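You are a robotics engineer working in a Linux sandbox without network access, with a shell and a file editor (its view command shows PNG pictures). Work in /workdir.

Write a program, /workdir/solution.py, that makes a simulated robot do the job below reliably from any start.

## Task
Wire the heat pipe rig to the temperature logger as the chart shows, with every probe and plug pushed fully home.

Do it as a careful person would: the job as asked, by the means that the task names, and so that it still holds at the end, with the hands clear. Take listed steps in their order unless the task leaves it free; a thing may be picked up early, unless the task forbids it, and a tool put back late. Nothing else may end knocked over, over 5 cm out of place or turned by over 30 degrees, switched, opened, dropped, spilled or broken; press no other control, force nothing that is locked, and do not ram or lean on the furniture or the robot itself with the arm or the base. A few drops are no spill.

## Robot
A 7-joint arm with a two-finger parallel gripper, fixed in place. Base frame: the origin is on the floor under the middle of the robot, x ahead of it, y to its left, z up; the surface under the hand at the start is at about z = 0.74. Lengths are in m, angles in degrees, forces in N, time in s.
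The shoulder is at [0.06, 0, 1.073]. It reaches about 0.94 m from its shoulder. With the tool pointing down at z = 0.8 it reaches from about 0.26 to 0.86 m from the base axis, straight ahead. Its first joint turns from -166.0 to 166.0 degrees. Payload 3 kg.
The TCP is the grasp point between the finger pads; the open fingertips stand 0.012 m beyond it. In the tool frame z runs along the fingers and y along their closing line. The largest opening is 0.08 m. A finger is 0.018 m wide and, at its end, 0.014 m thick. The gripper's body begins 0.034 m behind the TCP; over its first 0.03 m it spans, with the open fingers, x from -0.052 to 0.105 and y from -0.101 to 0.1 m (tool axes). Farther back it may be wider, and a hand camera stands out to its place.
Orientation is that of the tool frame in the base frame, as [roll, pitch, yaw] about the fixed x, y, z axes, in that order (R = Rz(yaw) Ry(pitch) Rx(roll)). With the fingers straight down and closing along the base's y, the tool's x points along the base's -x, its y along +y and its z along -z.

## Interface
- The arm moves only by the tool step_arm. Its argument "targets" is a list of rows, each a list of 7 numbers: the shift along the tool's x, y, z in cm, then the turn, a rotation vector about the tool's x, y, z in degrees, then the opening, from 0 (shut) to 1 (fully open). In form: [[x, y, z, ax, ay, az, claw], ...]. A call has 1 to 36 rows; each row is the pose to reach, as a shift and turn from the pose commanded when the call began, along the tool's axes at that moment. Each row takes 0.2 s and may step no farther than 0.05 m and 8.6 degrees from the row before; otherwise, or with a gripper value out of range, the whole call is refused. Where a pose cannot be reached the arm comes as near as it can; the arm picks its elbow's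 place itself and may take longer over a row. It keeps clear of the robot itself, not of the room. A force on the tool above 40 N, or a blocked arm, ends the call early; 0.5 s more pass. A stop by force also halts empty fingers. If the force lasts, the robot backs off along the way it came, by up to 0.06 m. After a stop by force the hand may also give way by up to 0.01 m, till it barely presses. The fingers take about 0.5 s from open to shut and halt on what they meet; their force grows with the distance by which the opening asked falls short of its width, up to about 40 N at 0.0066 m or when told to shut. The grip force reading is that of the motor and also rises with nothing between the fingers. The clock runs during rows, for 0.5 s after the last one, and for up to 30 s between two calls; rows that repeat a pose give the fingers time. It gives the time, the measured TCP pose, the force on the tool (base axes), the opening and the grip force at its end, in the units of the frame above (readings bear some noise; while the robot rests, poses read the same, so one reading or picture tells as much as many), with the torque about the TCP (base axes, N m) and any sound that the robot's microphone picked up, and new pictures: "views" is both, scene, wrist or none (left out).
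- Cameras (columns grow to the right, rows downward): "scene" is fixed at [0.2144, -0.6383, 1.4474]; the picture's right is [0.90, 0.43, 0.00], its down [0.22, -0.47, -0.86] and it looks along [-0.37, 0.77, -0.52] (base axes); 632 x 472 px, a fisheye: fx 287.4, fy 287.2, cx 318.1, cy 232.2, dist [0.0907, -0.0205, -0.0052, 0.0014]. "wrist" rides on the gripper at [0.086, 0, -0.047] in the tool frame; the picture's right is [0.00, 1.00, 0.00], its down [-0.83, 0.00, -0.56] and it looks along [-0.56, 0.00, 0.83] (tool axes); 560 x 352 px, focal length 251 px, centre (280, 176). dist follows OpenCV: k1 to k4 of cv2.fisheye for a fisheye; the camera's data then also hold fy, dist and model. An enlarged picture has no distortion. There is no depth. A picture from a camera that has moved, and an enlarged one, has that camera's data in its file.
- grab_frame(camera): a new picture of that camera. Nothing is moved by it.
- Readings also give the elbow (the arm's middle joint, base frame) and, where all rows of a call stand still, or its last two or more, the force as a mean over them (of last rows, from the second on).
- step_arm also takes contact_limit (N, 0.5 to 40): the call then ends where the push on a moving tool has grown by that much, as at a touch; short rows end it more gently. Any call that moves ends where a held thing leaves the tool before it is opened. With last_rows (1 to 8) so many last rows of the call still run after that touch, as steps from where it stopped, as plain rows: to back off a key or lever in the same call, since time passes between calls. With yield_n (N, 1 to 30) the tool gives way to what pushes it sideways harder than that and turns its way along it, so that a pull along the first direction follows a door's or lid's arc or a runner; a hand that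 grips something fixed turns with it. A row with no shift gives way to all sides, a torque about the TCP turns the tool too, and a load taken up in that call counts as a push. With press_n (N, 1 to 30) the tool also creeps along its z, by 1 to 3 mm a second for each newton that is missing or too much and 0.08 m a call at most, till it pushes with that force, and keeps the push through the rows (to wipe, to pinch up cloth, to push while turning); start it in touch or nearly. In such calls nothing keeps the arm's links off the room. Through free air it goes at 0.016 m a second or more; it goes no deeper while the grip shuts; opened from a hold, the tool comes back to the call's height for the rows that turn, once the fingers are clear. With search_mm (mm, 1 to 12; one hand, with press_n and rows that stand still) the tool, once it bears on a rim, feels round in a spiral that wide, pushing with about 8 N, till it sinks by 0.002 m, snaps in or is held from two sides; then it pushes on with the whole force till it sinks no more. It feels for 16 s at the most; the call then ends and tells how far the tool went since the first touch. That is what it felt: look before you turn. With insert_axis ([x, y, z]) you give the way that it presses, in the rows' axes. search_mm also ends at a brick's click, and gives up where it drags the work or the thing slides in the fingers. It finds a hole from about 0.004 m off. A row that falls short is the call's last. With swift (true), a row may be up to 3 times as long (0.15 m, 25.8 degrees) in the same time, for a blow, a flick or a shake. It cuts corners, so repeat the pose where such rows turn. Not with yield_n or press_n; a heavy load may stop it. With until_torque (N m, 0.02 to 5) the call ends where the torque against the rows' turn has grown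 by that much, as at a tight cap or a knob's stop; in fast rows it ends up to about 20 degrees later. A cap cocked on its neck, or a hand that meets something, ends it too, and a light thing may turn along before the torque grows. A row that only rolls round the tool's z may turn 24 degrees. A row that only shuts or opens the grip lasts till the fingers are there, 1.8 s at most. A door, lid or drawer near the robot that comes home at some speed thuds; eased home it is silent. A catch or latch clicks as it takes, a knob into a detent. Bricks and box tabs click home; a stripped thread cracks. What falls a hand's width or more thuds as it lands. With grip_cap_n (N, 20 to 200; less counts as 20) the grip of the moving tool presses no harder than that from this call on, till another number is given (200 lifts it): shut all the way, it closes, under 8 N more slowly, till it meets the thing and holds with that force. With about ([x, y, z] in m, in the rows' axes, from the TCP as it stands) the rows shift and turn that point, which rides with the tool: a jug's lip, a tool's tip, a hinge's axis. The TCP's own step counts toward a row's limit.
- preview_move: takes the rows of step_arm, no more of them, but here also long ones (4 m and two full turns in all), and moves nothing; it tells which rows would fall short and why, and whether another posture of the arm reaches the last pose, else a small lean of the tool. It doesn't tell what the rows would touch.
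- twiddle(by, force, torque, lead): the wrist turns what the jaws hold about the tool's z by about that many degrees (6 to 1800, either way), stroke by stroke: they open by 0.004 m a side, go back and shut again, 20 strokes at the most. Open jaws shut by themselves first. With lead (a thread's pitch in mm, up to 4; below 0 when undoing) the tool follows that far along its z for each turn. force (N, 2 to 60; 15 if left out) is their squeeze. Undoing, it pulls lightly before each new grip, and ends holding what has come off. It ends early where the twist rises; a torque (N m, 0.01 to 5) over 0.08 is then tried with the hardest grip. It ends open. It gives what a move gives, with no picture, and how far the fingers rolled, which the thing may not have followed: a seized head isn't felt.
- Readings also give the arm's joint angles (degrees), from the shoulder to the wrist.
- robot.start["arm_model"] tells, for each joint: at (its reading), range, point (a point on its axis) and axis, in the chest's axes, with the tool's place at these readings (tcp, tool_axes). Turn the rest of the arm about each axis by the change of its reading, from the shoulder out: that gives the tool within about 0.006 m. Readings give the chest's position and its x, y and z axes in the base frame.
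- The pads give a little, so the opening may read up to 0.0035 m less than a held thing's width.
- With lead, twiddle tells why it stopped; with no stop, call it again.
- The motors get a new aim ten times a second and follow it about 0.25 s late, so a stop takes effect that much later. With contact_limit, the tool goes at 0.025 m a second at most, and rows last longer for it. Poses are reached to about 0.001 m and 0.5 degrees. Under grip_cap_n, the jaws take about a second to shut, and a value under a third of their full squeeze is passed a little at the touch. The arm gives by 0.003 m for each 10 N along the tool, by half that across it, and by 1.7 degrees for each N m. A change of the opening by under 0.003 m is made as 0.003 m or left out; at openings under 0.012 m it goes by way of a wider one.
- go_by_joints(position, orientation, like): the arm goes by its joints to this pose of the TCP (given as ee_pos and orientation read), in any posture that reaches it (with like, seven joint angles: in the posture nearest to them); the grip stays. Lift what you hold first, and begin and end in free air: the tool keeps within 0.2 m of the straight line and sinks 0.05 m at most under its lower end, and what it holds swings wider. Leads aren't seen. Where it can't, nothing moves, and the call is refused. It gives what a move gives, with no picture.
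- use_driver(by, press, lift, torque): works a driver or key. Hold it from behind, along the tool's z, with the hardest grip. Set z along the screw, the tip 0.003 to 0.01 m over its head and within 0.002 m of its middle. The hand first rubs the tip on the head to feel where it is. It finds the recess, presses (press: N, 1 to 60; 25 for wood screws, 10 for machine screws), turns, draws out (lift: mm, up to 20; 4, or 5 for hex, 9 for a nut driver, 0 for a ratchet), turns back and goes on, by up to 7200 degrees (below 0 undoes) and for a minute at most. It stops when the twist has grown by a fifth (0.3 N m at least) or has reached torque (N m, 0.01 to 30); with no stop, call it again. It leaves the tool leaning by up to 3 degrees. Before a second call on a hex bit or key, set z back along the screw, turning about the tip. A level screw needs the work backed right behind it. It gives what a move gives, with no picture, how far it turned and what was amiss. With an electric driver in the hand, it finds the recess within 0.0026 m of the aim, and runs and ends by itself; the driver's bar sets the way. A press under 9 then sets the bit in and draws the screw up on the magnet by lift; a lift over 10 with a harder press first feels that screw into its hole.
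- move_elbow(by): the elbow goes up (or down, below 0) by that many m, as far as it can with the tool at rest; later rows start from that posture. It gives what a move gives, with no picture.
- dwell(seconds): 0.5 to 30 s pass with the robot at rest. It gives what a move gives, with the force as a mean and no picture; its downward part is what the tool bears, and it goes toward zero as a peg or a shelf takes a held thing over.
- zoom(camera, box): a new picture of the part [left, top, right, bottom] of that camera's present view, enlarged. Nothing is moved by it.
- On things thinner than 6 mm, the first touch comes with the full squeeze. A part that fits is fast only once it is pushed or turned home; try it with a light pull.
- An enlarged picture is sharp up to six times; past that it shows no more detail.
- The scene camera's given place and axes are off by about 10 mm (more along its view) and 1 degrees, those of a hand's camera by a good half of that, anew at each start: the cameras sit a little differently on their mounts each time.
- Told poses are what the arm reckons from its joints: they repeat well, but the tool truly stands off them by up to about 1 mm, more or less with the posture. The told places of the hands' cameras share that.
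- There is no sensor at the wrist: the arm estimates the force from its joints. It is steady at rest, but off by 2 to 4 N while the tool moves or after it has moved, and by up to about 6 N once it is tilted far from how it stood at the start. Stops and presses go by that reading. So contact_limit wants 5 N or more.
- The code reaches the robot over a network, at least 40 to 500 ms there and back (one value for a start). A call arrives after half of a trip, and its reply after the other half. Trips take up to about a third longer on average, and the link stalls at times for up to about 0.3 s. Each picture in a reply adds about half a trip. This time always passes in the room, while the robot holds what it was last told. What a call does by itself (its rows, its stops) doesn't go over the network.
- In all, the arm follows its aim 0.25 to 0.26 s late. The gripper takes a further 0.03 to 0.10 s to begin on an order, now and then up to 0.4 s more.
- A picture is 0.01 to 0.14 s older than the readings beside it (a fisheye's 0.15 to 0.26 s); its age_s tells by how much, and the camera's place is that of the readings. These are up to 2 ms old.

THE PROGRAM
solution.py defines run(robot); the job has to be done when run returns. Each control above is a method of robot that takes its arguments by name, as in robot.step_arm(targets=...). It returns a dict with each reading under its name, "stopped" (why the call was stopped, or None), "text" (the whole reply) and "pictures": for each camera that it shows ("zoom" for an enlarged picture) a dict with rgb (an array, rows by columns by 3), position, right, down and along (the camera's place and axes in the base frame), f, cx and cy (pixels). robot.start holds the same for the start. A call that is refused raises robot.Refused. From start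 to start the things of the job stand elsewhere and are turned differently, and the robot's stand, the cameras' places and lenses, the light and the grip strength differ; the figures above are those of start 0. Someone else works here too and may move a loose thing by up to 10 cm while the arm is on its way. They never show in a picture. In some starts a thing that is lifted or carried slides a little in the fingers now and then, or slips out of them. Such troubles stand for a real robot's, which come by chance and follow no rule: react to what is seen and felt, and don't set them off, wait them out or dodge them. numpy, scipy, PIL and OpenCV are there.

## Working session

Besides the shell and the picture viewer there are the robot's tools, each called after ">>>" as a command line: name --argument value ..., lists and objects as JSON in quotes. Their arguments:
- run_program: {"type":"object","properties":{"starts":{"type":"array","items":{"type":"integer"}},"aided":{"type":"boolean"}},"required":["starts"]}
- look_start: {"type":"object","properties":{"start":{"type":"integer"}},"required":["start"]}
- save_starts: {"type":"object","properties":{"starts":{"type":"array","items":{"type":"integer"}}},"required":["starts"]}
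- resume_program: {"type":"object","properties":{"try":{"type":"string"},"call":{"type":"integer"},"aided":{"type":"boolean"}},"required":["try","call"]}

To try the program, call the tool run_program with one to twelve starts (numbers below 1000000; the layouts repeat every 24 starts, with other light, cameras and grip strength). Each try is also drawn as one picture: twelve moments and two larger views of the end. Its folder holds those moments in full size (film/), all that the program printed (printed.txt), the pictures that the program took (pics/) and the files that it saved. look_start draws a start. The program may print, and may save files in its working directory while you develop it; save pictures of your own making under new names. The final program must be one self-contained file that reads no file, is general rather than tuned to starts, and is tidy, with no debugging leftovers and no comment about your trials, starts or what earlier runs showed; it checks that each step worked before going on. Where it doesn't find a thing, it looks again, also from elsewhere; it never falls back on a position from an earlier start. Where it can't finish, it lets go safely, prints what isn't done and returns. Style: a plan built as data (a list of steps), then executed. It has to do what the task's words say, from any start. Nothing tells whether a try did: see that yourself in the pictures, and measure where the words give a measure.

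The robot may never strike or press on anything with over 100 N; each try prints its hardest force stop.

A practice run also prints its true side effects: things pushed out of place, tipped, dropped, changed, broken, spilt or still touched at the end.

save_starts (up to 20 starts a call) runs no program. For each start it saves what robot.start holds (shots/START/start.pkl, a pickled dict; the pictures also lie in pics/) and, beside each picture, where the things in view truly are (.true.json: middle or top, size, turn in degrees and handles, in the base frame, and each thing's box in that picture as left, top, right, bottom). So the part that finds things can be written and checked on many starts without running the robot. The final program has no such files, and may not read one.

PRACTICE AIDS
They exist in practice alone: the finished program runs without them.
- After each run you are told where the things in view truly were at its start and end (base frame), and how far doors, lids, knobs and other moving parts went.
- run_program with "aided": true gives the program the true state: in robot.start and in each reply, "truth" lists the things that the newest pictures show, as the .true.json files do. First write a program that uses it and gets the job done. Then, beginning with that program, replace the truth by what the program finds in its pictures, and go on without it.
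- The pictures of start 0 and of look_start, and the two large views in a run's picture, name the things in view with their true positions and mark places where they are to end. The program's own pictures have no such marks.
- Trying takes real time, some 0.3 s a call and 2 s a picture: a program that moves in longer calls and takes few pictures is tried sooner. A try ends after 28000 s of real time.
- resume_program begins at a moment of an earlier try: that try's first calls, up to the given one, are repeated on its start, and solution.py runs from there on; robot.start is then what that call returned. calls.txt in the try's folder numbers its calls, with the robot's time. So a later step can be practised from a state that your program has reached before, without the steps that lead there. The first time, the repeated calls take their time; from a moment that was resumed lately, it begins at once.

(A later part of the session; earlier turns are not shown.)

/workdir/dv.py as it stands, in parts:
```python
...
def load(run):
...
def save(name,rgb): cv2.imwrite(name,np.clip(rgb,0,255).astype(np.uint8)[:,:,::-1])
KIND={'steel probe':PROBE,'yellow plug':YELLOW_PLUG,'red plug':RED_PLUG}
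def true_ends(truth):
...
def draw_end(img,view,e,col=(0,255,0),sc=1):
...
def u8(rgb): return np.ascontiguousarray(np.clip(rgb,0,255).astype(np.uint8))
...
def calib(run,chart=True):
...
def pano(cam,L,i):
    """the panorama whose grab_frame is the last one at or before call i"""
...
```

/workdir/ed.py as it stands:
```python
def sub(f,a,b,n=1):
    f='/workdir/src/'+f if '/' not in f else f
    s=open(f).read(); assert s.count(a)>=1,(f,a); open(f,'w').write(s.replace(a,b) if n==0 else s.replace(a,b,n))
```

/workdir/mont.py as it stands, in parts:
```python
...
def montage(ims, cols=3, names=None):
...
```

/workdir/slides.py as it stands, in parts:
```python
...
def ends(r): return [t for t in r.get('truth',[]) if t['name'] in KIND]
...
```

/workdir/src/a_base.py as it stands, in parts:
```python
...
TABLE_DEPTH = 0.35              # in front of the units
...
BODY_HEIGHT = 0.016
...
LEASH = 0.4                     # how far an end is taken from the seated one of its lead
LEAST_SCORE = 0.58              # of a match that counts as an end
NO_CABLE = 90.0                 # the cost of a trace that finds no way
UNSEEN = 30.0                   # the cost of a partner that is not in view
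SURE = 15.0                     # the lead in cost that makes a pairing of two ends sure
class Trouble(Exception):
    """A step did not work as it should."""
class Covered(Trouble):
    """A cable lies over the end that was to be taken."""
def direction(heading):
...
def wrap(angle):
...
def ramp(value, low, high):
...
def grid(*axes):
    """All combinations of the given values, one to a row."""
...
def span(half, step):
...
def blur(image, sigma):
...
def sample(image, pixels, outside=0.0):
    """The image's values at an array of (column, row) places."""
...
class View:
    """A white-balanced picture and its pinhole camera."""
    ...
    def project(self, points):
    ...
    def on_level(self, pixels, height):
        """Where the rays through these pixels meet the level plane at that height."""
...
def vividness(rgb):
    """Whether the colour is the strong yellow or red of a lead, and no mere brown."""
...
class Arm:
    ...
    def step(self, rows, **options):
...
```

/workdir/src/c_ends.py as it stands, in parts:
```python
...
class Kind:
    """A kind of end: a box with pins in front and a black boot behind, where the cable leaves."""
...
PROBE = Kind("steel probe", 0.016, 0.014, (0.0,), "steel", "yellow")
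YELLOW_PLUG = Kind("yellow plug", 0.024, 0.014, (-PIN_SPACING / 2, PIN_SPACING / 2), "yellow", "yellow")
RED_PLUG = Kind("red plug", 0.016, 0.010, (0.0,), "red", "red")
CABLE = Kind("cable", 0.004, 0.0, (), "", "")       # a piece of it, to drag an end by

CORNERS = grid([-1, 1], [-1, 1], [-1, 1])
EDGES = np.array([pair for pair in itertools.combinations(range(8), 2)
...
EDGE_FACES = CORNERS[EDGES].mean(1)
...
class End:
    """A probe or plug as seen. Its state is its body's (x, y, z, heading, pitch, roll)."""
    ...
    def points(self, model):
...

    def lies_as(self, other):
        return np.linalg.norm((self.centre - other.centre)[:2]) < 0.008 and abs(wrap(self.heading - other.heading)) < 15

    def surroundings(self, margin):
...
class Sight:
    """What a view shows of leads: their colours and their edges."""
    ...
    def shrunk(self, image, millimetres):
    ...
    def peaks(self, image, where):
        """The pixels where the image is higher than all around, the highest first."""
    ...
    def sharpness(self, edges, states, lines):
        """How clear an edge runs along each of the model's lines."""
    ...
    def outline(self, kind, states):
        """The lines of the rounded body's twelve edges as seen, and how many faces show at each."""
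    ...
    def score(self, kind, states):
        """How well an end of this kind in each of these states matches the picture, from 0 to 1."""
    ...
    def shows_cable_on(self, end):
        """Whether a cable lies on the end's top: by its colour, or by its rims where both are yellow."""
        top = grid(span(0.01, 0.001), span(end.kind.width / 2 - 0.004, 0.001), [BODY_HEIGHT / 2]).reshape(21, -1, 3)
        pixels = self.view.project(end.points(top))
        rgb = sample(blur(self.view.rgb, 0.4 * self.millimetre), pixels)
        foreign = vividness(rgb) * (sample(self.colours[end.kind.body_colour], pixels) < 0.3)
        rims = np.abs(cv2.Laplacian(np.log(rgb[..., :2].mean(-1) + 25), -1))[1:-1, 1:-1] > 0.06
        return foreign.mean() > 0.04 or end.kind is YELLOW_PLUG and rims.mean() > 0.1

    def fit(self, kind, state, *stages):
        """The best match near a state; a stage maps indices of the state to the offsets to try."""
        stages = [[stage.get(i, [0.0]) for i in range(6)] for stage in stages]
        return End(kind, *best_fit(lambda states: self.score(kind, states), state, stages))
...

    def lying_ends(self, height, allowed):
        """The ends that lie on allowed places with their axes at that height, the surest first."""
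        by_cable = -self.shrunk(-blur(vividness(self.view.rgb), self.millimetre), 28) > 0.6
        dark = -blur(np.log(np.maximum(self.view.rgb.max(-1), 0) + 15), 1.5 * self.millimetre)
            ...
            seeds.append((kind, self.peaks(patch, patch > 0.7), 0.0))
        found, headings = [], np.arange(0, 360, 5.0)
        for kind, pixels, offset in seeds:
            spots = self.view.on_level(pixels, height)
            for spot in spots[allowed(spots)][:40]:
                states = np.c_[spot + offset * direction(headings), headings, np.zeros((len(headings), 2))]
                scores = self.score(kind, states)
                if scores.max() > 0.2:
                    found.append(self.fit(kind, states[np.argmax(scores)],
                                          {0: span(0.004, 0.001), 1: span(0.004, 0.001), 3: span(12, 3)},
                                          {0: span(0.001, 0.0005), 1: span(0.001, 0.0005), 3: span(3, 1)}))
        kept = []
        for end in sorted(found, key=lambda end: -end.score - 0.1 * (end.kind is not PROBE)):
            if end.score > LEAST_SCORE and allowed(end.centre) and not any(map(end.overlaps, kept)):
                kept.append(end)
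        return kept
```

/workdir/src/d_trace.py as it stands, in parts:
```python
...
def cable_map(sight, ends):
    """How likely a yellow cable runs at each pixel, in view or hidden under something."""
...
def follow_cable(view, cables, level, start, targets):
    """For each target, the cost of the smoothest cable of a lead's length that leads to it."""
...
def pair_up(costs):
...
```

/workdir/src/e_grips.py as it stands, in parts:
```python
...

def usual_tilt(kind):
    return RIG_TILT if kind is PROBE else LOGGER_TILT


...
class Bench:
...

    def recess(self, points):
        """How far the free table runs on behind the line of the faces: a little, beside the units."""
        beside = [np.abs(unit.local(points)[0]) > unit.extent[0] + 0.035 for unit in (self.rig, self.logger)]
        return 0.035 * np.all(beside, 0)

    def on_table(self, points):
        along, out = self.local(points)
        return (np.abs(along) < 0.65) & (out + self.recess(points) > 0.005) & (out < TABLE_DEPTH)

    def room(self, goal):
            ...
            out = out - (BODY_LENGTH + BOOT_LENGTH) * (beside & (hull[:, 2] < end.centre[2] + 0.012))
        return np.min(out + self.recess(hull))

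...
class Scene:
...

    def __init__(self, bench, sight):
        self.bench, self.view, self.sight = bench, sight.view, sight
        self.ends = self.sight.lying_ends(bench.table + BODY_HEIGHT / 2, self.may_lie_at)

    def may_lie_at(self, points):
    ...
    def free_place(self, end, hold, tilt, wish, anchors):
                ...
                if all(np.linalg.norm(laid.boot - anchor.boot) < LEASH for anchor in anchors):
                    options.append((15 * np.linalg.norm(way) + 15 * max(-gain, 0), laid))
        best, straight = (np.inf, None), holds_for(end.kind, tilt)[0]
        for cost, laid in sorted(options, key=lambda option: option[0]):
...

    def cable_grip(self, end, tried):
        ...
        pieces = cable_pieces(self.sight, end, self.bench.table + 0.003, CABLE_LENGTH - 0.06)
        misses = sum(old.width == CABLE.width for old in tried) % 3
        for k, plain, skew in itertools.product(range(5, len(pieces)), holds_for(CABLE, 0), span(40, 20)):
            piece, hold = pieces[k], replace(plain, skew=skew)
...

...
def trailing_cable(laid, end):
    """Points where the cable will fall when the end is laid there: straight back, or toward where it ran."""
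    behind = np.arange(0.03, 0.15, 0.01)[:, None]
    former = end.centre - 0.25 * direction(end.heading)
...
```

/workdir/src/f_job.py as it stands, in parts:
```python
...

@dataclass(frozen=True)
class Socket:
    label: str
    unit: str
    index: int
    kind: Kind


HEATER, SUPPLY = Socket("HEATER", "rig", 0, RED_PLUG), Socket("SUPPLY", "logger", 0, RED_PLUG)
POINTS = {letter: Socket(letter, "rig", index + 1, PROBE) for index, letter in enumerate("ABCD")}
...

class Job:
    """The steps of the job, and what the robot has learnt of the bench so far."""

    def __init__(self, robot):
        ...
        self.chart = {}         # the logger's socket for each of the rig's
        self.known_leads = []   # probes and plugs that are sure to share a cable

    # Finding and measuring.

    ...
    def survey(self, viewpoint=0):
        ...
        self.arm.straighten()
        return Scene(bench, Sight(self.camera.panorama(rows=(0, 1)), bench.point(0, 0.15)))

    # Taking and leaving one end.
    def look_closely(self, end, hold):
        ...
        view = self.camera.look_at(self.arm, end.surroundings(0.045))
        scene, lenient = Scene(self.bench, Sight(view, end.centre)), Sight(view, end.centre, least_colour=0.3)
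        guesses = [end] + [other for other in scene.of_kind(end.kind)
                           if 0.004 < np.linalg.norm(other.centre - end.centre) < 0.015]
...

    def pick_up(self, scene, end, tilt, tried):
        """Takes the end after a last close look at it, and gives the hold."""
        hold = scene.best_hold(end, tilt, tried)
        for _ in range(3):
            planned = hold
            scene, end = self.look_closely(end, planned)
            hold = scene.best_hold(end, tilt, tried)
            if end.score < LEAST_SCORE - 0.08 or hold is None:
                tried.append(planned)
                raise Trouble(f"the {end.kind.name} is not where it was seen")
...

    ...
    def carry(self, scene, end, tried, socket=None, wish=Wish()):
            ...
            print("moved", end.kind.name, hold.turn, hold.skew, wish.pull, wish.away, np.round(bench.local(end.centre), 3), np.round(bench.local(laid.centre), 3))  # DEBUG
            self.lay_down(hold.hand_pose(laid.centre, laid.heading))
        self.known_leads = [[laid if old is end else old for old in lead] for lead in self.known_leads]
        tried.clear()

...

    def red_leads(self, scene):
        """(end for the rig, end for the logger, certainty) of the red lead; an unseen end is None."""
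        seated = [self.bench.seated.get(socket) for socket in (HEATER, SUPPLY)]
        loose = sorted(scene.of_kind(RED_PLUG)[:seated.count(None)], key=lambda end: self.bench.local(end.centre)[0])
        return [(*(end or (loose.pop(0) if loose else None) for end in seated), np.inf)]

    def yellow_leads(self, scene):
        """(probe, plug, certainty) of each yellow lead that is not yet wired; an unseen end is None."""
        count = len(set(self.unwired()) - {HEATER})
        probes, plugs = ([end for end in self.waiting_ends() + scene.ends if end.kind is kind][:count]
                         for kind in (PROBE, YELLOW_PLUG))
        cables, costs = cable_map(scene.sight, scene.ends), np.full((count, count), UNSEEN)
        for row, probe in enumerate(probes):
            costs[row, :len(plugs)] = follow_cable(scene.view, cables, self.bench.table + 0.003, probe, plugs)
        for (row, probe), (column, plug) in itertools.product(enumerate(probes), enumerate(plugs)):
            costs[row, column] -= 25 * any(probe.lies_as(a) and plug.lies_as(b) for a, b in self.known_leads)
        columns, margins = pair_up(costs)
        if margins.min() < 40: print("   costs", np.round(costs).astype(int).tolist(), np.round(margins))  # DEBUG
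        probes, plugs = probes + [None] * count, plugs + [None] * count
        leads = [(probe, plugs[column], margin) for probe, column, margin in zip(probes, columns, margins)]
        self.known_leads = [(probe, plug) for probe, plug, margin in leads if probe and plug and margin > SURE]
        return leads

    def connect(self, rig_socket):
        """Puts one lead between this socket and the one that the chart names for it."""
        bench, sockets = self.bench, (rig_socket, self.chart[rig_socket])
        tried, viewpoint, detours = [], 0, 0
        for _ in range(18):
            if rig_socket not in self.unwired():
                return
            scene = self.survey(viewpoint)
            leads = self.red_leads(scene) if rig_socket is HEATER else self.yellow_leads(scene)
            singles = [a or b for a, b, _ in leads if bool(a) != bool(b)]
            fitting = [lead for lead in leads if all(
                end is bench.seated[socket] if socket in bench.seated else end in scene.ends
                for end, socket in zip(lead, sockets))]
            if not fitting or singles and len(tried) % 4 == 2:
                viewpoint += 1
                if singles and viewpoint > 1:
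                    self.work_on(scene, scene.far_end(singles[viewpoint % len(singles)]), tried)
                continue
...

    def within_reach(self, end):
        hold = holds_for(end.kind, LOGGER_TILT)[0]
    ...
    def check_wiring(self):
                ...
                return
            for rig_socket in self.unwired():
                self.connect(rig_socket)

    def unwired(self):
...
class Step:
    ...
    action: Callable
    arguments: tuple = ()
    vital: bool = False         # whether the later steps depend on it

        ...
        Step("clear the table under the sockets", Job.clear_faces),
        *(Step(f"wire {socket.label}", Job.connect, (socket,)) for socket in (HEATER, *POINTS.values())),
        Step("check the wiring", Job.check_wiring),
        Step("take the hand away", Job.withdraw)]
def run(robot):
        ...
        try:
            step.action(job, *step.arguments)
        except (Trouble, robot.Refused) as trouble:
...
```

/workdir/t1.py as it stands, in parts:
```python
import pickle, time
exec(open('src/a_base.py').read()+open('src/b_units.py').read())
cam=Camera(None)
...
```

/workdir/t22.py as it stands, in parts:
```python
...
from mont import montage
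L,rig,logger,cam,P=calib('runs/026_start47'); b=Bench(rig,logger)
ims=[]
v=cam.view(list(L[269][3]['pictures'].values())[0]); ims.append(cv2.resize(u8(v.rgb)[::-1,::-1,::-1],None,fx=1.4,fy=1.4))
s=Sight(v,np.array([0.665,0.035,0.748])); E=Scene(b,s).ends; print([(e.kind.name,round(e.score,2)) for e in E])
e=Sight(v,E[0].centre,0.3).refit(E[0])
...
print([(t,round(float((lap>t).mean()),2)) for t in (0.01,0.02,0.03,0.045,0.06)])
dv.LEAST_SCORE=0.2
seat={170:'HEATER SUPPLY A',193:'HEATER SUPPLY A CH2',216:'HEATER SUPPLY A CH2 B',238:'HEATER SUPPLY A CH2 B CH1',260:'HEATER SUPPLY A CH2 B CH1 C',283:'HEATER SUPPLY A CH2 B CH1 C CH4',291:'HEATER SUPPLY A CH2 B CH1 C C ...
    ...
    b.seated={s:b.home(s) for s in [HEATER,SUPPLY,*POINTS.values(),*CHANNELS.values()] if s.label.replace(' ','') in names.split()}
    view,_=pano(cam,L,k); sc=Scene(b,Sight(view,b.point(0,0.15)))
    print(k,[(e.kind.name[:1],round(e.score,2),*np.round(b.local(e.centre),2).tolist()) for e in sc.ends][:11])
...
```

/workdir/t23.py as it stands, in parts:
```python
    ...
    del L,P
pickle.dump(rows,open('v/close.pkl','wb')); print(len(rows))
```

View /workdir/v/a.png

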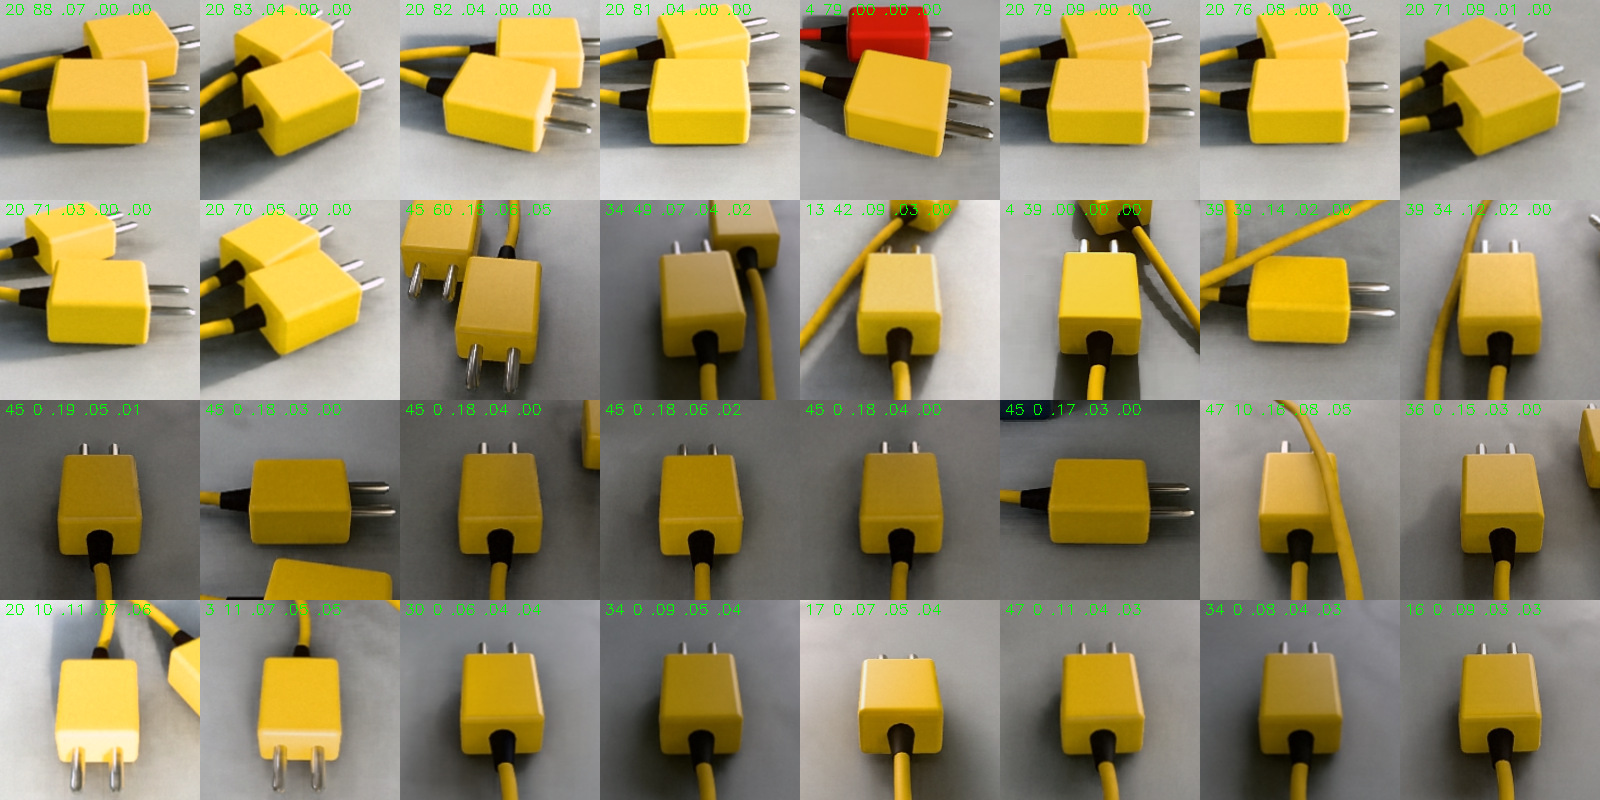

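```bash
cd /workdir && cat > t24.py <<'EOF'
from dv import *
from mont import montage
R=pickle.load(open('v/close.pkl','rb'))
def marks(s,end,X=0.010,Y=0.003):
    w=end.kind.width/2
    g=grid(span(0.01,0.001),span(w,0.001),np.arange(0,180,15.))
    mid=np.c_[g[:,:2],np.full(len(g),BODY_HEIGHT/2)]
    lines=mid[:,None]+0.005*direction(g[:,2])[:,None]*np.array([[-1],[1]])
    lines=lines[np.all(np.abs(lines[...,:2])<=[X+1e-6,w-Y+1e-6],(1,2))]
    return s.sharpness(s.edges,end.state[None],lines).max()
rows=[]
for run,i,kind,state,score,(rgb,*cam) in R:
    if kind!='yellow plug': continue
    v=View(rgb.astype(np.float32),*cam); e=End(KIND[kind],state,score); s=Sight(v,e.centre)
    m=(marks(s,e),marks(s,e,0.009,0.002),marks(s,e,0.008,0.004)); c=v.project(e.centre); h=int(s.millimetre*26)
    im=u8(v.rgb); draw_end(im,v,e,(0,0,255))
    im=cv2.getRectSubPix(im,(2*h,2*h),(float(c[0]),float(c[1])))
    rows.append((run,i,m,cv2.resize(im[::-1,::-1,::-1],(260,260)),e.state))
M=np.array([r[2] for r in rows]); print(len(M),np.round(np.percentile(M,[50,90,97,100],axis=0),3))
picks=[]
for c,n in ((0,8),(1,4)): picks+=[k for k in np.argsort(-M[:,c]) if k not in picks][:n]
cv2.imwrite('v/a.png',montage([rows[k][3] for k in picks],6,[f"{rows[k][0][9:]} "+' '.join(f'{x:.2f}'[1:] for x in rows[k][2]) for k in picks]))
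EOF
python t24.py
```

```text
118 [[0.158 0.888 0.052]
 [0.836 0.974 0.182]
 [0.975 0.982 0.432]
 [0.984 0.987 0.875]]
```

View /workdir/v/a.png

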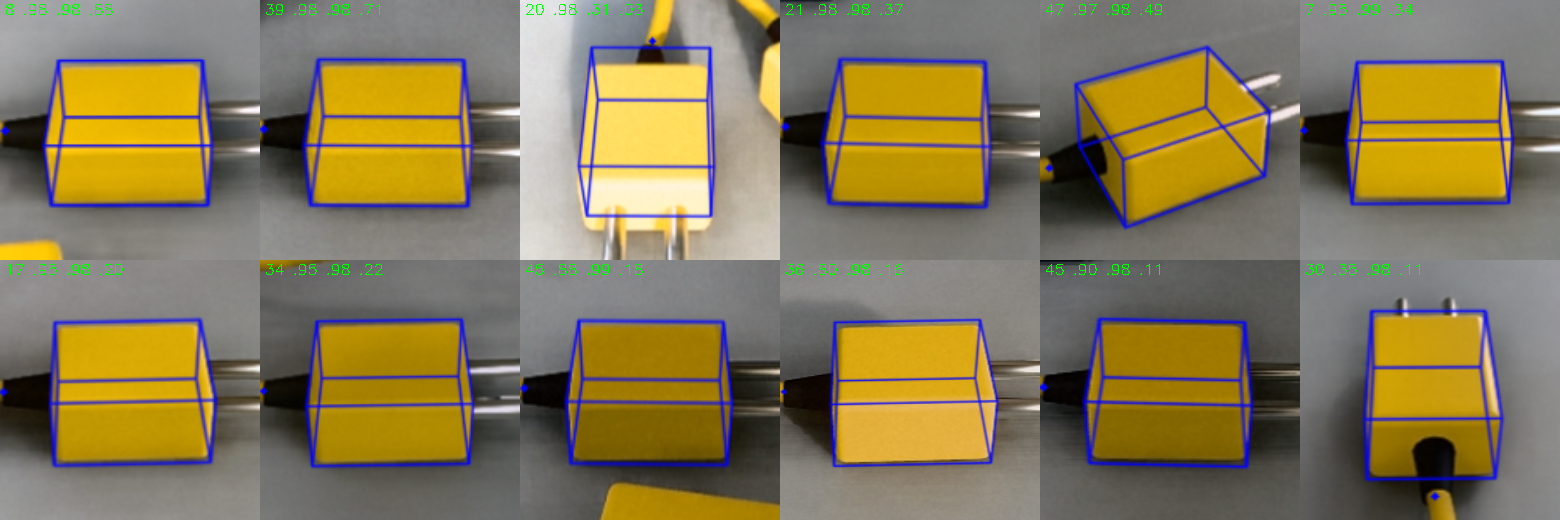

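```bash
cd /workdir && sed -i 's/return s.sharpness(s.edges,end.state\[None\],lines).max()/return s.sharpness(s.edges*s.shrunk(s.colours["yellow"],3)[...,None],end.state[None],lines).max()/; s/m=(marks(s,e),marks(s,e,0.009,0.002),marks(s,e,0.008,0.004))/m=(marks(s,e),marks(s,e,0.011,0.004),marks(s,e,0.012,0.005))/' t24.py && python t24.py
```

```text
118 [[0.135 0.055 0.075]
 [0.354 0.194 0.167]
 [0.642 0.387 0.219]
 [0.852 0.852 0.804]]
```

View /workdir/v/a.png

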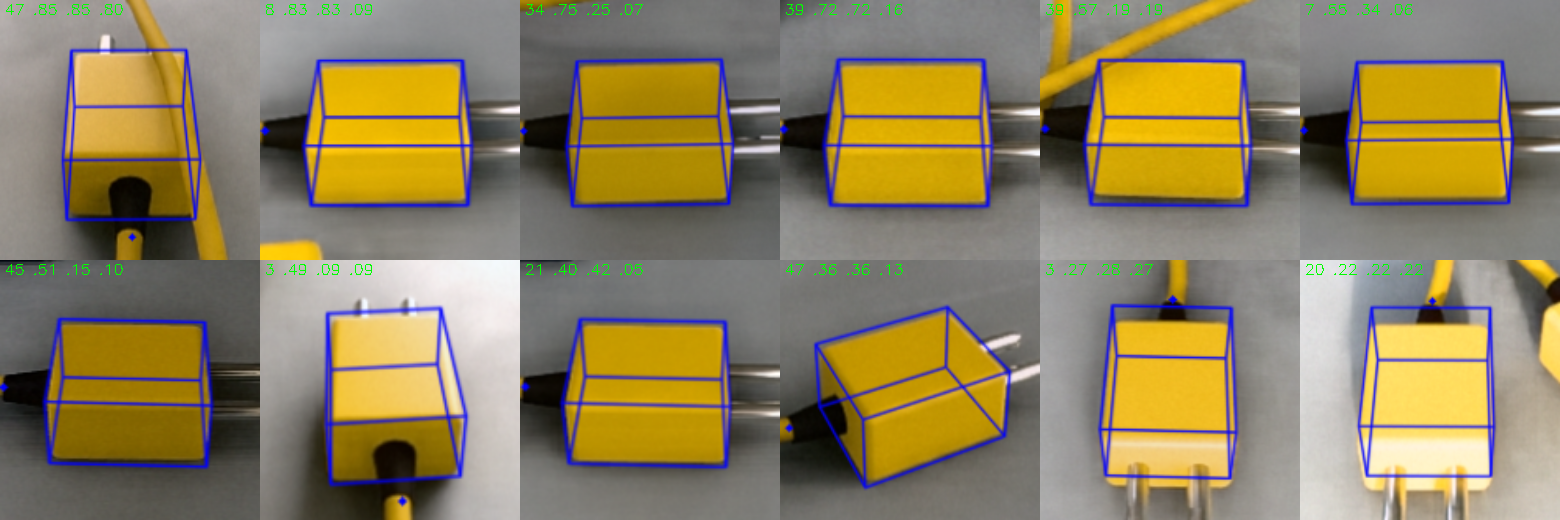

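```bash
cd /workdir && python - <<'EOF'
from ed import sub
sub('c_ends.py','''        top = grid(span(0.01, 0.001), span(end.kind.width / 2 - 0.004, 0.001), [BODY_HEIGHT / 2]).reshape(21, -1, 3)
        pixels = self.view.project(end.points(top))
        rgb = sample(blur(self.view.rgb, 0.4 * self.millimetre), pixels)
        foreign = vividness(rgb) * (sample(self.colours[end.kind.body_colour], pixels) < 0.3)
        rims = np.abs(cv2.Laplacian(np.log(rgb[..., :2].mean(-1) + 25), -1))[1:-1, 1:-1] > 0.06
        return foreign.mean() > 0.04 or end.kind is YELLOW_PLUG and rims.mean() > 0.1
''','''        top = grid(span(0.01, 0.001), span(end.kind.width / 2 - 0.004, 0.001), [BODY_HEIGHT / 2])
        pixels = self.view.project(end.points(top))
        rgb = sample(blur(self.view.rgb, 0.4 * self.millimetre), pixels)
        foreign = vividness(rgb) * (sample(self.colours[end.kind.body_colour], pixels) < 0.3)
        strokes = direction(np.arange(0, 180, 15.0))[:, None] * np.array([[-0.005], [0.005]])
        lines = np.reshape(top[:, None, None] + strokes, (-1, 2, 3))
        lines = lines[np.all(np.abs(lines[..., :2]) < [0.0121, 0.0071], (1, 2))]
        rims = self.sharpness(self.edges * self.shrunk(self.colours["yellow"], 3)[..., None], end.state[None], lines)
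        return foreign.mean() > 0.04 or end.kind is YELLOW_PLUG and rims.max() > 0.4
''')
EOF
cat > t25.py <<'EOF'
from dv import *
R=pickle.load(open('v/close.pkl','rb'))
print([(run,i,kind) for run,i,kind,state,score,(rgb,*cam) in R if Sight(View(rgb.astype(np.float32),*cam),state[:3]).shows_cable_on(End(KIND[kind],state,score))])
L,rig,logger,cam,P=calib('runs/026_start47'); b=Bench(rig,logger)
for k,al in ((170,-0.17),(193,-0.17),(216,-0.17),(238,-0.17),(260,-0.17),(283,-0.11),(291,-0.11),(299,-0.11)):
    view,_=pano(cam,L,k); s=Sight(view,b.point(0,0.15))
    e=s.fit(PROBE,[*b.point(al,0.11,0.008),b.heading+85,0,0],{0:span(0.02,0.001),1:span(0.02,0.001),3:span(24,6)},{0:span(0.001,0.0005),1:span(0.001,0.0005),3:span(4,1)})
    st=e.state[None]; lines,fs=s.outline(PROBE,st)
    print(k,round(e.score,2),np.round(b.local(e.centre),3),round(e.heading-b.heading),np.round(s.sharpness(s.colourless_edges,st,lines)[0][EDGE_FACES[:,2]>0],2),np.round(s.sharpness(s.edges,st,lines)[0][EDGE_FACES[:,2]>0],2))
EOF
python t25.py; cat t17.py t20.py
```

```text
[('026_start47', 269, 'yellow plug'), ('019_start34', 119, 'steel probe'), ('015_start21', 96, 'red plug')]
170 0.76 [-0.167  0.11 ] 65 [0.94 0.32 0.87 0.34] [0.94 0.32 0.87 0.34]
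193 0.59 [-0.165  0.106] 85 [0.8  0.54 0.48 0.01] [0.85 0.54 0.8  0.03]
216 0.53 [-0.165  0.107] 82 [0.6  0.34 0.33 0.01] [0.68 0.42 0.59 0.04]
238 0.41 [-0.163  0.095] 61 [0.17 0.03 0.15 0.03] [0.31 0.25 0.16 0.03]
260 0.33 [-0.161  0.097] 70 [0.36 0.03 0.02 0.09] [0.45 0.2  0.36 0.09]
283 0.37 [-0.085  0.108] 96 [0.17 0.17 0.37 0.25] [0.26 0.38 0.7  0.25]
291 0.32 [-0.112  0.104] 83 [0.37 0.04 0.34 0.01] [0.63 0.38 0.34 0.01]
299 0.38 [-0.085  0.108] 97 [0.24 0.12 0.34 0.14] [0.33 0.27 0.56 0.18]
"""pairing margins against truth over all recorded surveys; caches scenes"""
from dv import *
out=[]
for run in sys.argv[1:]:
    if not os.path.exists(run+'/rec.pkl'): continue
    L,rig,logger,cam,P=calib(run)
    ks=[i for i,x in enumerate(L) if x[0]=='grab_frame' and 'panorama' in x[1]][:22]
    last=None
    for k in ks:
        v,t=pano(cam,L,k); b=Bench(rig,logger)
        if not t: continue
        leads=[];cur=None
        for x in t:
            if x['name'].endswith('lead'): cur=[]; leads.append(cur)
            elif x['name'] in KIND: cur.append(true_ends([x])[0])
        socks=[HEATER,SUPPLY,*POINTS.values(),*CHANNELS.values()]
        waiting=[]
        for l in leads:
            ss=[[s for s in socks if s.kind is e.kind and np.linalg.norm(b.home(s).centre-e.centre)<0.006] for e in l]
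            for s in sum(ss,[]): b.seated[s]=b.home(s)
            if sum(map(len,ss))==1: waiting.append(b.seated[sum(ss,[])[0]])
        sc=Scene(b,Sight(v,b.point(0,0.15)))
        probes,plugs=([e for e in sc.ends+waiting if e.kind is kind] for kind in (PROBE,YELLOW_PLUG))
        def owner(e):
            d=[min([np.linalg.norm(x.centre[:2]-e.centre[:2]) for x in l if x.kind is e.kind],default=9) for l in leads]
            return int(np.argmin(d)) if min(d)<0.015 else -1
        if len(probes)<2 and len(plugs)<2: continue
        sight=sc.sight
        out.append(dict(run=run,k=k,table=b.table,ends=sc.ends,probes=probes,plugs=plugs,po=[owner(e) for e in probes],qo=[owner(e) for e in plugs],mm=sight.millimetre,
             view=(v.position,v.axes,v.focal,v.centre),jpg=cv2.imencode('.png',u8(v.rgb))[1],truth=[[ (e.kind.name,e.state) for e in l] for l in leads],nseat=len(b.seated)))
    del L,P
def conv(d):
    for key in ('ends','probes','plugs'): d[key]=[(e.kind.name,e.state,e.score) for e in d[key]]
    return d
pickle.dump([conv(d) for d in out],open('v/surveys.pkl','wb')); print(len(out))
"""survey detection against truth"""
from t18 import *
from mont import montage
B={}
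def bench(d):
    if d['run'] not in B:
        rm,rh,lm,lh,*_=pickle.load(open(d['run']+'/fit.pkl','rb')); B[d['run']]=(replace(RIG,middle=rm,heading=rh),replace(LOGGER,middle=lm,heading=lh))
    b=Bench(*B[d['run']]); T=[End(KIND[n],s) for l in d['truth'] for n,s in l]
    for e in T:
        for s in [HEATER,SUPPLY,*POINTS.values(),*CHANNELS.values()]:
            if s.kind is e.kind and np.linalg.norm(b.home(s).centre-e.centre)<0.006: b.seated[s]=b.home(s)
    return b,[e for e in T if e.centre[2]<0.775]
if __name__=='__main__':
    redo=len(sys.argv)>1; idx=range(len(S)) if not redo else eval(sys.argv[1])
    ims=[];names=[];tot=0;sc=[];t0=time.time()
    for n in idx:
        d=S[n]; v,E=mk(d); b,T=bench(d); ends=Scene(b,Sight(v,b.point(0,0.15))).ends if redo else E['ends']
        good=lambda e,t:e.kind is t.kind and np.linalg.norm(e.centre[:2]-t.centre[:2])<0.006 and abs(wrap(e.heading-t.heading))<15
        bad=[('miss',t) for t in T if not any(good(e,t) for e in ends) and v.shows(t.centre,20)]+[('phan',e) for e in ends if not any(good(e,t) for t in T)]
        tot+=len(T); sc+=[e.score for e in ends if any(good(e,t) for t in T)]
        for w,e in bad:
            im=u8(v.rgb); 
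            for x in ends: draw_end(im,v,x)
            c=v.project(e.centre); ims.append(cv2.resize(cv2.getRectSubPix(im,(130,130),(float(c[0]),float(c[1])))[::-1,::-1,::-1],(195,195))); names.append(f'{n} {w} {e.kind.name[0]} {e.score:.2f} z{e.centre[2]*1000-740:.0f}')
    print(tot,'miss',sum('miss' in x for x in names),'phantom',sum('phan' in x for x in names),np.round(np.percentile(sc,[0,1,5,50]),2),round(time.time()-t0))
    print('; '.join(names)[:2500])
    if ims: st=max(1,-(-len(ims)//48)); cv2.imwrite('v/a.png',montage(ims[::st],8,names[::st]))
```

```bash
cd /workdir && cat > t26.py <<'EOF'
from dv import *
L,rig,logger,cam,P=calib('runs/026_start47'); b=Bench(rig,logger)
for k in (193,216,238):
    view,_=pano(cam,L,k); self=Sight(view,b.point(0,0.15)); height=b.table+0.008
    by_cable = -self.shrunk(-blur(vividness(self.view.rgb), self.millimetre), 28) > 0.6
    dark = -blur(np.log(np.maximum(self.view.rgb.max(-1), 0) + 15), 1.5 * self.millimetre)
    speck = dark + self.shrunk(-self.shrunk(dark, 14), 14)
    boots = self.peaks(speck, (speck > 0.25) & (self.colours["black"] > 0.3) & by_cable)
    spots=view.on_level(boots,height); spots=spots[b.on_table(spots)]
    headings=np.arange(0,360,5.)
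    for n,spot in enumerate(spots):
        if np.linalg.norm(spot-b.point(-0.145,0.108,0.008))<0.012:
            states = np.c_[spot + 0.02 * direction(headings), headings, np.zeros((len(headings), 2))]
            sc=self.score(PROBE,states); j=np.argsort(-sc)[:4]
            e=self.fit(PROBE, states[np.argmax(sc)],{0: span(0.004, 0.001), 1: span(0.004, 0.001), 3: span(12, 3)},{0: span(0.001, 0.0005), 1: span(0.001, 0.0005), 3: span(3, 1)})
            print(k,n,len(spots),np.round(b.local(spot),3),np.round(headings[j]-b.heading),np.round(sc[j],2),round(e.score,2),np.round(b.local(e.centre),3))
EOF
python t26.py
```

```text
193 5 17 [-0.146  0.109] [45. 80. 40. 85.] [0.45 0.45 0.45 0.45] 0.47 [-0.159  0.097]
216 0 20 [-0.147  0.109] [80. 50. 75. 45.] [0.45 0.44 0.42 0.42] 0.53 [-0.165  0.107]
238 2 17 [-0.144  0.106] [ -5.  -0.  20. -15.] [0.44 0.44 0.44 0.44] 0.45 [-0.138  0.088]
```

```bash
cd /workdir && cp -r src src_v026 && python - <<'EOF'
from ed import sub
sub('a_base.py','''LEAST_SCORE = 0.58              # of a match that counts as an end
''','''LEAST_SCORE = 0.58              # of a match that counts as an end
FAINT_SCORE = 0.48              # the same, for an end that is known to lie somewhere in view
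''')
sub('c_ends.py','''    def lying_ends(self, height, allowed):
        """The ends that lie on allowed places with their axes at that height, the surest first."""
''','''    def matches(self, height, allowed):
        """What may be ends on allowed places, with their axes at that height; the likeliest first."""
''')
sub('c_ends.py','''        found, headings = [], np.arange(0, 360, 5.0)
''','''        found, tries = [], grid(span(0.0015, 0.0015), span(0.0015, 0.0015), [0], np.arange(0, 360, 5.0), [0], [0])
''')
sub('c_ends.py','''                states = np.c_[spot + offset * direction(headings), headings, np.zeros((len(headings), 2))]
''','''                states = tries + np.pad(spot + offset * direction(tries[:, 3]), ((0, 0), (0, 3)))
''')
sub('c_ends.py','''                if scores.max() > 0.2:
''','''                if scores.max() > 0.25:
''')
sub('c_ends.py','''        kept = []
        for end in sorted(found, key=lambda end: -end.score - 0.1 * (end.kind is not PROBE)):
            if end.score > LEAST_SCORE and allowed(end.centre) and not any(map(end.overlaps, kept)):
                kept.append(end)
        return kept
''','''        found = [end for end in found if allowed(end.centre)]
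        return sorted(found, key=lambda end: -end.score - 0.1 * (end.kind is not PROBE))
''')
sub('c_ends.py','''CABLE = Kind("cable", 0.004, 0.0, (), "", "")       # a piece of it, to drag an end by
''','''CABLE = Kind("cable", 0.004, 0.0, (), "", "")       # a piece of it, to drag an end by
NUMBER_OF = {PROBE: 4, YELLOW_PLUG: 4, RED_PLUG: 2}
''')
sub('c_ends.py','''    def lies_as(self, other):
        return np.linalg.norm((self.centre - other.centre)[:2]) < 0.008 and abs(wrap(self.heading - other.heading)) < 15
''','''    def lies_as(self, other, slack=1):
        near = np.linalg.norm((self.centre - other.centre)[:2]) < 0.008 * slack
        return near and self.kind is other.kind and abs(wrap(self.heading - other.heading)) < 15 * slack
''')
sub('e_grips.py','''    def __init__(self, bench, sight):
        self.bench, self.view, self.sight = bench, sight.view, sight
        self.ends = self.sight.lying_ends(bench.table + BODY_HEIGHT / 2, self.may_lie_at)
''','''    def __init__(self, bench, sight, least_score):
        self.bench, self.view, self.sight, self.ends = bench, sight.view, sight, []
        for end in sight.matches(bench.table + BODY_HEIGHT / 2, self.may_lie_at):
            known = sum(other.kind is end.kind for other in [*self.ends, *bench.seated])
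            if end.score > least_score and known < NUMBER_OF[end.kind] and not any(map(end.overlaps, self.ends)):
                self.ends.append(end)
''')
sub('e_grips.py','''    def recess(self, points):
        """How far the free table runs on behind the line of the faces: a little, beside the units."""
        beside = [np.abs(unit.local(points)[0]) > unit.extent[0] + 0.035 for unit in (self.rig, self.logger)]
        return 0.035 * np.all(beside, 0)

    def on_table(self, points):
        along, out = self.local(points)
        return (np.abs(along) < 0.65) & (out + self.recess(points) > 0.005) & (out < TABLE_DEPTH)
''','''    def beside_units(self, points, margin):
        return np.all([np.abs(unit.local(points)[0]) > unit.extent[0] + margin for unit in (self.rig, self.logger)], 0)

    def on_table(self, points):
        along, out = self.local(points)
        return (np.abs(along) < 0.65) & (out > 0.005 - 0.1 * self.beside_units(points, 0.02)) & (out < TABLE_DEPTH)

    def exposure(self, point):
        """How likely the cables of wired leads will come to lie there."""
        along, out = self.local(point)
        return ramp(abs(along + 0.04), 0.27, 0.2) * ramp(out, 0.25, 0.19)
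''')
sub('e_grips.py','''np.min(out + self.recess(hull))''','''np.min(out + 0.035 * self.beside_units(hull, 0.035))''')
sub('e_grips.py','''                    options.append((15 * np.linalg.norm(way) + 15 * max(-gain, 0), laid))
''','''                    options.append((15 * (np.linalg.norm(way) + max(-gain, 0)) + 1.5 * bench.exposure(laid.centre), laid))
''')
sub('e_grips.py','''np.arange(0.03, 0.15, 0.01)''','''np.arange(0.03, 0.2, 0.01)''')
sub('f_job.py','''bench.point(0, 0.15)))
''','''bench.point(0, 0.15)), FAINT_SCORE)
''')
sub('f_job.py','''        scene, lenient = Scene(self.bench, Sight(view, end.centre)), Sight(view, end.centre, least_colour=0.3)
''','''        scene = Scene(self.bench, Sight(view, end.centre), LEAST_SCORE)
        lenient = Sight(view, end.centre, least_colour=0.3)
''')
sub('f_job.py','''            hold = scene.best_hold(end, tilt, tried)
            if end.score < LEAST_SCORE - 0.08 or hold is None:
                tried.append(planned)
                raise Trouble(f"the {end.kind.name} is not where it was seen")
            if scene.sight.shows_cable_on(end) and sum(old.width == CABLE.width for old in tried) < 2:
                raise Covered(f"a cable lies on the {end.kind.name}")
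''','''            if end.score > FAINT_SCORE - 0.1 and drags_in(tried) < 3 and scene.sight.shows_cable_on(end):
                raise Covered(f"a cable lies on the {end.kind.name}")
            hold = scene.best_hold(end, tilt, tried)
            if end.score < FAINT_SCORE or hold is None:
                tried.append(planned)
                raise Trouble(f"the {end.kind.name} is not where it was seen")
''')
sub('e_grips.py','''        misses = sum(old.width == CABLE.width for old in tried) % 3
''','''        misses = drags_in(tried) % 3
''')
sub('e_grips.py','''def usual_tilt(kind):''','''def drags_in(tried):
    return sum(hold.width == CABLE.width for hold in tried)


def usual_tilt(kind):''')
sub('f_job.py','''        self.known_leads = []   # probes and plugs that are sure to share a cable
''','''        self.known_leads = []   # probes and plugs that are sure to share a cable
        self.laid_down = []     # ends whose cables were laid over the others
''')
sub('f_job.py','''            self.lay_down(hold.hand_pose(laid.centre, laid.heading))
''','''            self.lay_down(hold.hand_pose(laid.centre, laid.heading))
            self.laid_down.append(laid)
''')
s=open('src/f_job.py').read()
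a=s.index('    def red_leads(self, scene):'); b=s.index('    def within_reach(self, end):')
s=s[:a]+'''    def red_leads(self, scene):
        if HEATER not in self.unwired():
            return []
        loose = sorted(scene.of_kind(RED_PLUG), key=lambda end: self.bench.local(end.centre)[0]) + [None, None]
        return [Lead([self.bench.seated.get(socket) or loose.pop(0) for socket in (HEATER, SUPPLY)], np.inf)]

    def yellow_leads(self, scene):
        """Pairs the probes and plugs that are not yet wired, by following their cables."""
        count = len(set(self.unwired()) - {HEATER})
        probes, plugs = ([end for end in self.waiting_ends() + scene.ends if end.kind is kind]
                         for kind in (PROBE, YELLOW_PLUG))
        cables, costs = cable_map(scene.sight, scene.ends), np.full((count, count), UNSEEN)
        for row, probe in enumerate(probes):
            costs[row, :len(plugs)] = follow_cable(scene.view, cables, self.bench.table + 0.003, probe, plugs)
        for (row, probe), (column, plug) in itertools.product(enumerate(probes), enumerate(plugs)):
            costs[row, column] -= 25 * any(probe.lies_as(a) and plug.lies_as(b) for a, b in self.known_leads)
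        columns, margins = pair_up(costs)
        if count and margins.min() < 40: print("   costs", np.round(costs).astype(int).tolist(), np.round(margins))  # DEBUG
        probes, plugs = probes + [None] * count, plugs + [None] * count
        leads = [Lead([probe, plugs[column]], margin) for probe, column, margin in zip(probes, columns, margins)]
        self.known_leads = [lead.ends for lead in leads if all(lead.ends) and lead.certainty > SURE]
        return leads

    def sockets_for(self, lead):
        """The two sockets that the lead is to join, or None."""
        seated = self.bench.seated
        for sockets in self.chart.items():
            if all(end is seated[socket] if socket in seated else end.kind is socket.kind and end not in seated.values()
                   for end, socket in zip(lead.ends, sockets)):
                return sockets
        return None

    def rank(self, lead):
        """A begun lead comes first, then one that others would bury, then those on top or near the faces."""
        def rank_of(end):
            on_top = any(end.lies_as(laid, slack=3) for laid in self.laid_down)
            return (0.05 if on_top else self.bench.local(end.centre)[1]) - 0.25 * self.bench.exposure(end.centre)
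        return sum(-1 if end in self.bench.seated.values() else rank_of(end) for end in lead.ends)

    def wire_one_lead(self):
        """Puts one more lead between two sockets that the chart joins."""
        left, tried, viewpoint, detours = len(self.unwired()), [], 0, 0
        for _ in range(18 * bool(left)):
            scene = self.survey(viewpoint)
            leads = self.red_leads(scene) + self.yellow_leads(scene)
            singles = [a or b for a, b in (lead.ends for lead in leads) if bool(a) != bool(b)]
            whole = sorted((lead for lead in leads if all(lead.ends) and self.sockets_for(lead)), key=self.rank)
            if singles or any(end.score < LEAST_SCORE for end in scene.ends): print("seen", [(end.kind.name[0], round(end.score, 2)) for end in scene.ends])  # DEBUG
            if not whole or singles and viewpoint < 3:
                viewpoint += 1
                if singles and viewpoint > 1:
                    self.work_on(scene, scene.far_end(singles[viewpoint % len(singles)]), tried)
                continue
            lead = whole[len(tried) // 5 % len(whole)]
            sockets = self.sockets_for(lead)
            side, wish = int(sockets[0] in self.bench.seated), Wish()
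            if detours < 4 and side == 0 and not self.within_reach(lead.ends[1]):
                wish = Wish(pull=0.05)
            elif detours < 4 and sockets[1 - side] in self.bench.seated and lead.certainty < SURE:
                wish = Wish(pull=-0.1, away=0.07)       # so that the cables part and can be told apart
            detours += wish != Wish()
            self.work_on(scene, lead.ends[side], tried, sockets[side], wish)
            if len(self.unwired()) < left:
                return
        if left:
            raise Trouble("none of the loose leads could be wired")

'''+s[b:]
s=s.replace('''            for rig_socket in self.unwired():
                self.connect(rig_socket)
''','''            for _ in self.unwired():
                self.wire_one_lead()
''')
s=s.replace('''        *(Step(f"wire {socket.label}", Job.connect, (socket,)) for socket in (HEATER, *POINTS.values())),
''','''        *(Step(f"wire the {nth} lead", Job.wire_one_lead) for nth in ("first", "second", "third", "fourth", "fifth")),
''').replace('''    arguments: tuple = ()
''','').replace('step.action(job, *step.arguments)','step.action(job)')
s=s.replace('''class Job:
''','''@dataclass(frozen=True)
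class Lead:
    """A lead that is still to be wired."""
    ends: list                  # for the rig and for the logger; None if not in view
    certainty: float            # that they share a cable


class Job:
''')
open('src/f_job.py','w').write(s)
EOF
sed -i 's/Scene(b,Sight(v,b.point(0,0.15))).ends/Scene(b,Sight(v,b.point(0,0.15)),FAINT_SCORE).ends/' t20.py
sed -i 's/^dv.LEAST_SCORE=0.2//; s/Scene(b,s)/Scene(b,s,0.58)/; s/Scene(b,Sight(view,b.point(0,0.15)))/Scene(b,Sight(view,b.point(0,0.15)),FAINT_SCORE)/' t22.py
python t22.py | cut -c1-250; time python t20.py "range(139)"
```

```text
[('yellow plug', 0.85)]
[(0.01, 0.36), (0.02, 0.17), (0.03, 0.07), (0.045, 0.06), (0.06, 0.05)]
170 [('y', 0.89, 0.22, 0.16), ('y', 0.87, 0.13, 0.16), ('y', 0.86, 0.32, 0.24), ('y', 0.81, 0.18, 0.24), ('s', 0.79, -0.27, 0.26), ('s', 0.77, -0.34, 0.23), ('s', 0.76, -0.17, 0.11)]
193 [('y', 0.9, 0.22, 0.16), ('y', 0.87, 0.32, 0.24), ('y', 0.82, 0.18, 0.24), ('s', 0.79, -0.27, 0.26), ('s', 0.76, -0.34, 0.23), ('s', 0.59, -0.16, 0.11)]
216 [('y', 0.9, 0.22, 0.16), ('y', 0.87, 0.32, 0.24), ('y', 0.82, 0.18, 0.24), ('s', 0.75, -0.34, 0.23), ('s', 0.52, -0.16, 0.11)]
238 [('y', 0.86, 0.32, 0.24), ('y', 0.7, 0.17, 0.23), ('s', 0.78, -0.34, 0.23), ('s', 0.49, 0.34, -0.05)]
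260 [('y', 0.86, 0.32, 0.24), ('y', 0.84, 0.17, 0.22), ('s', 0.51, 0.34, -0.05)]
283 [('y', 0.83, 0.38, -0.04), ('s', 0.64, 0.34, -0.05)]
291 [('y', 0.72, 0.37, -0.04)]
299 [('y', 0.84, 0.38, -0.04), ('s', 0.61, 0.34, -0.05)]
969 miss 9 phantom 9 [0.61 0.7  0.73 0.83] 221
130 miss s 0.00 z25; 130 phan s 0.52 z8; 131 miss s 0.00 z25; 131 phan s 0.53 z8; 132 miss s 0.00 z25; 132 phan s 0.53 z8; 133 miss s 0.00 z24; 133 phan s 0.52 z8; 134 miss s 0.00 z23; 134 phan s 0.52 z8; 135 miss s 0.00 z24; 135 phan s 0.55 z8; 136 miss s 0.00 z23; 136 phan s 0.53 z8; 137 miss s 0.00 z23; 137 phan s 0.50 z8; 138 miss s 0.00 z23; 138 phan s 0.55 z8
real	3m41.474s
user	3m37.950s
sys	0m2.851s
```

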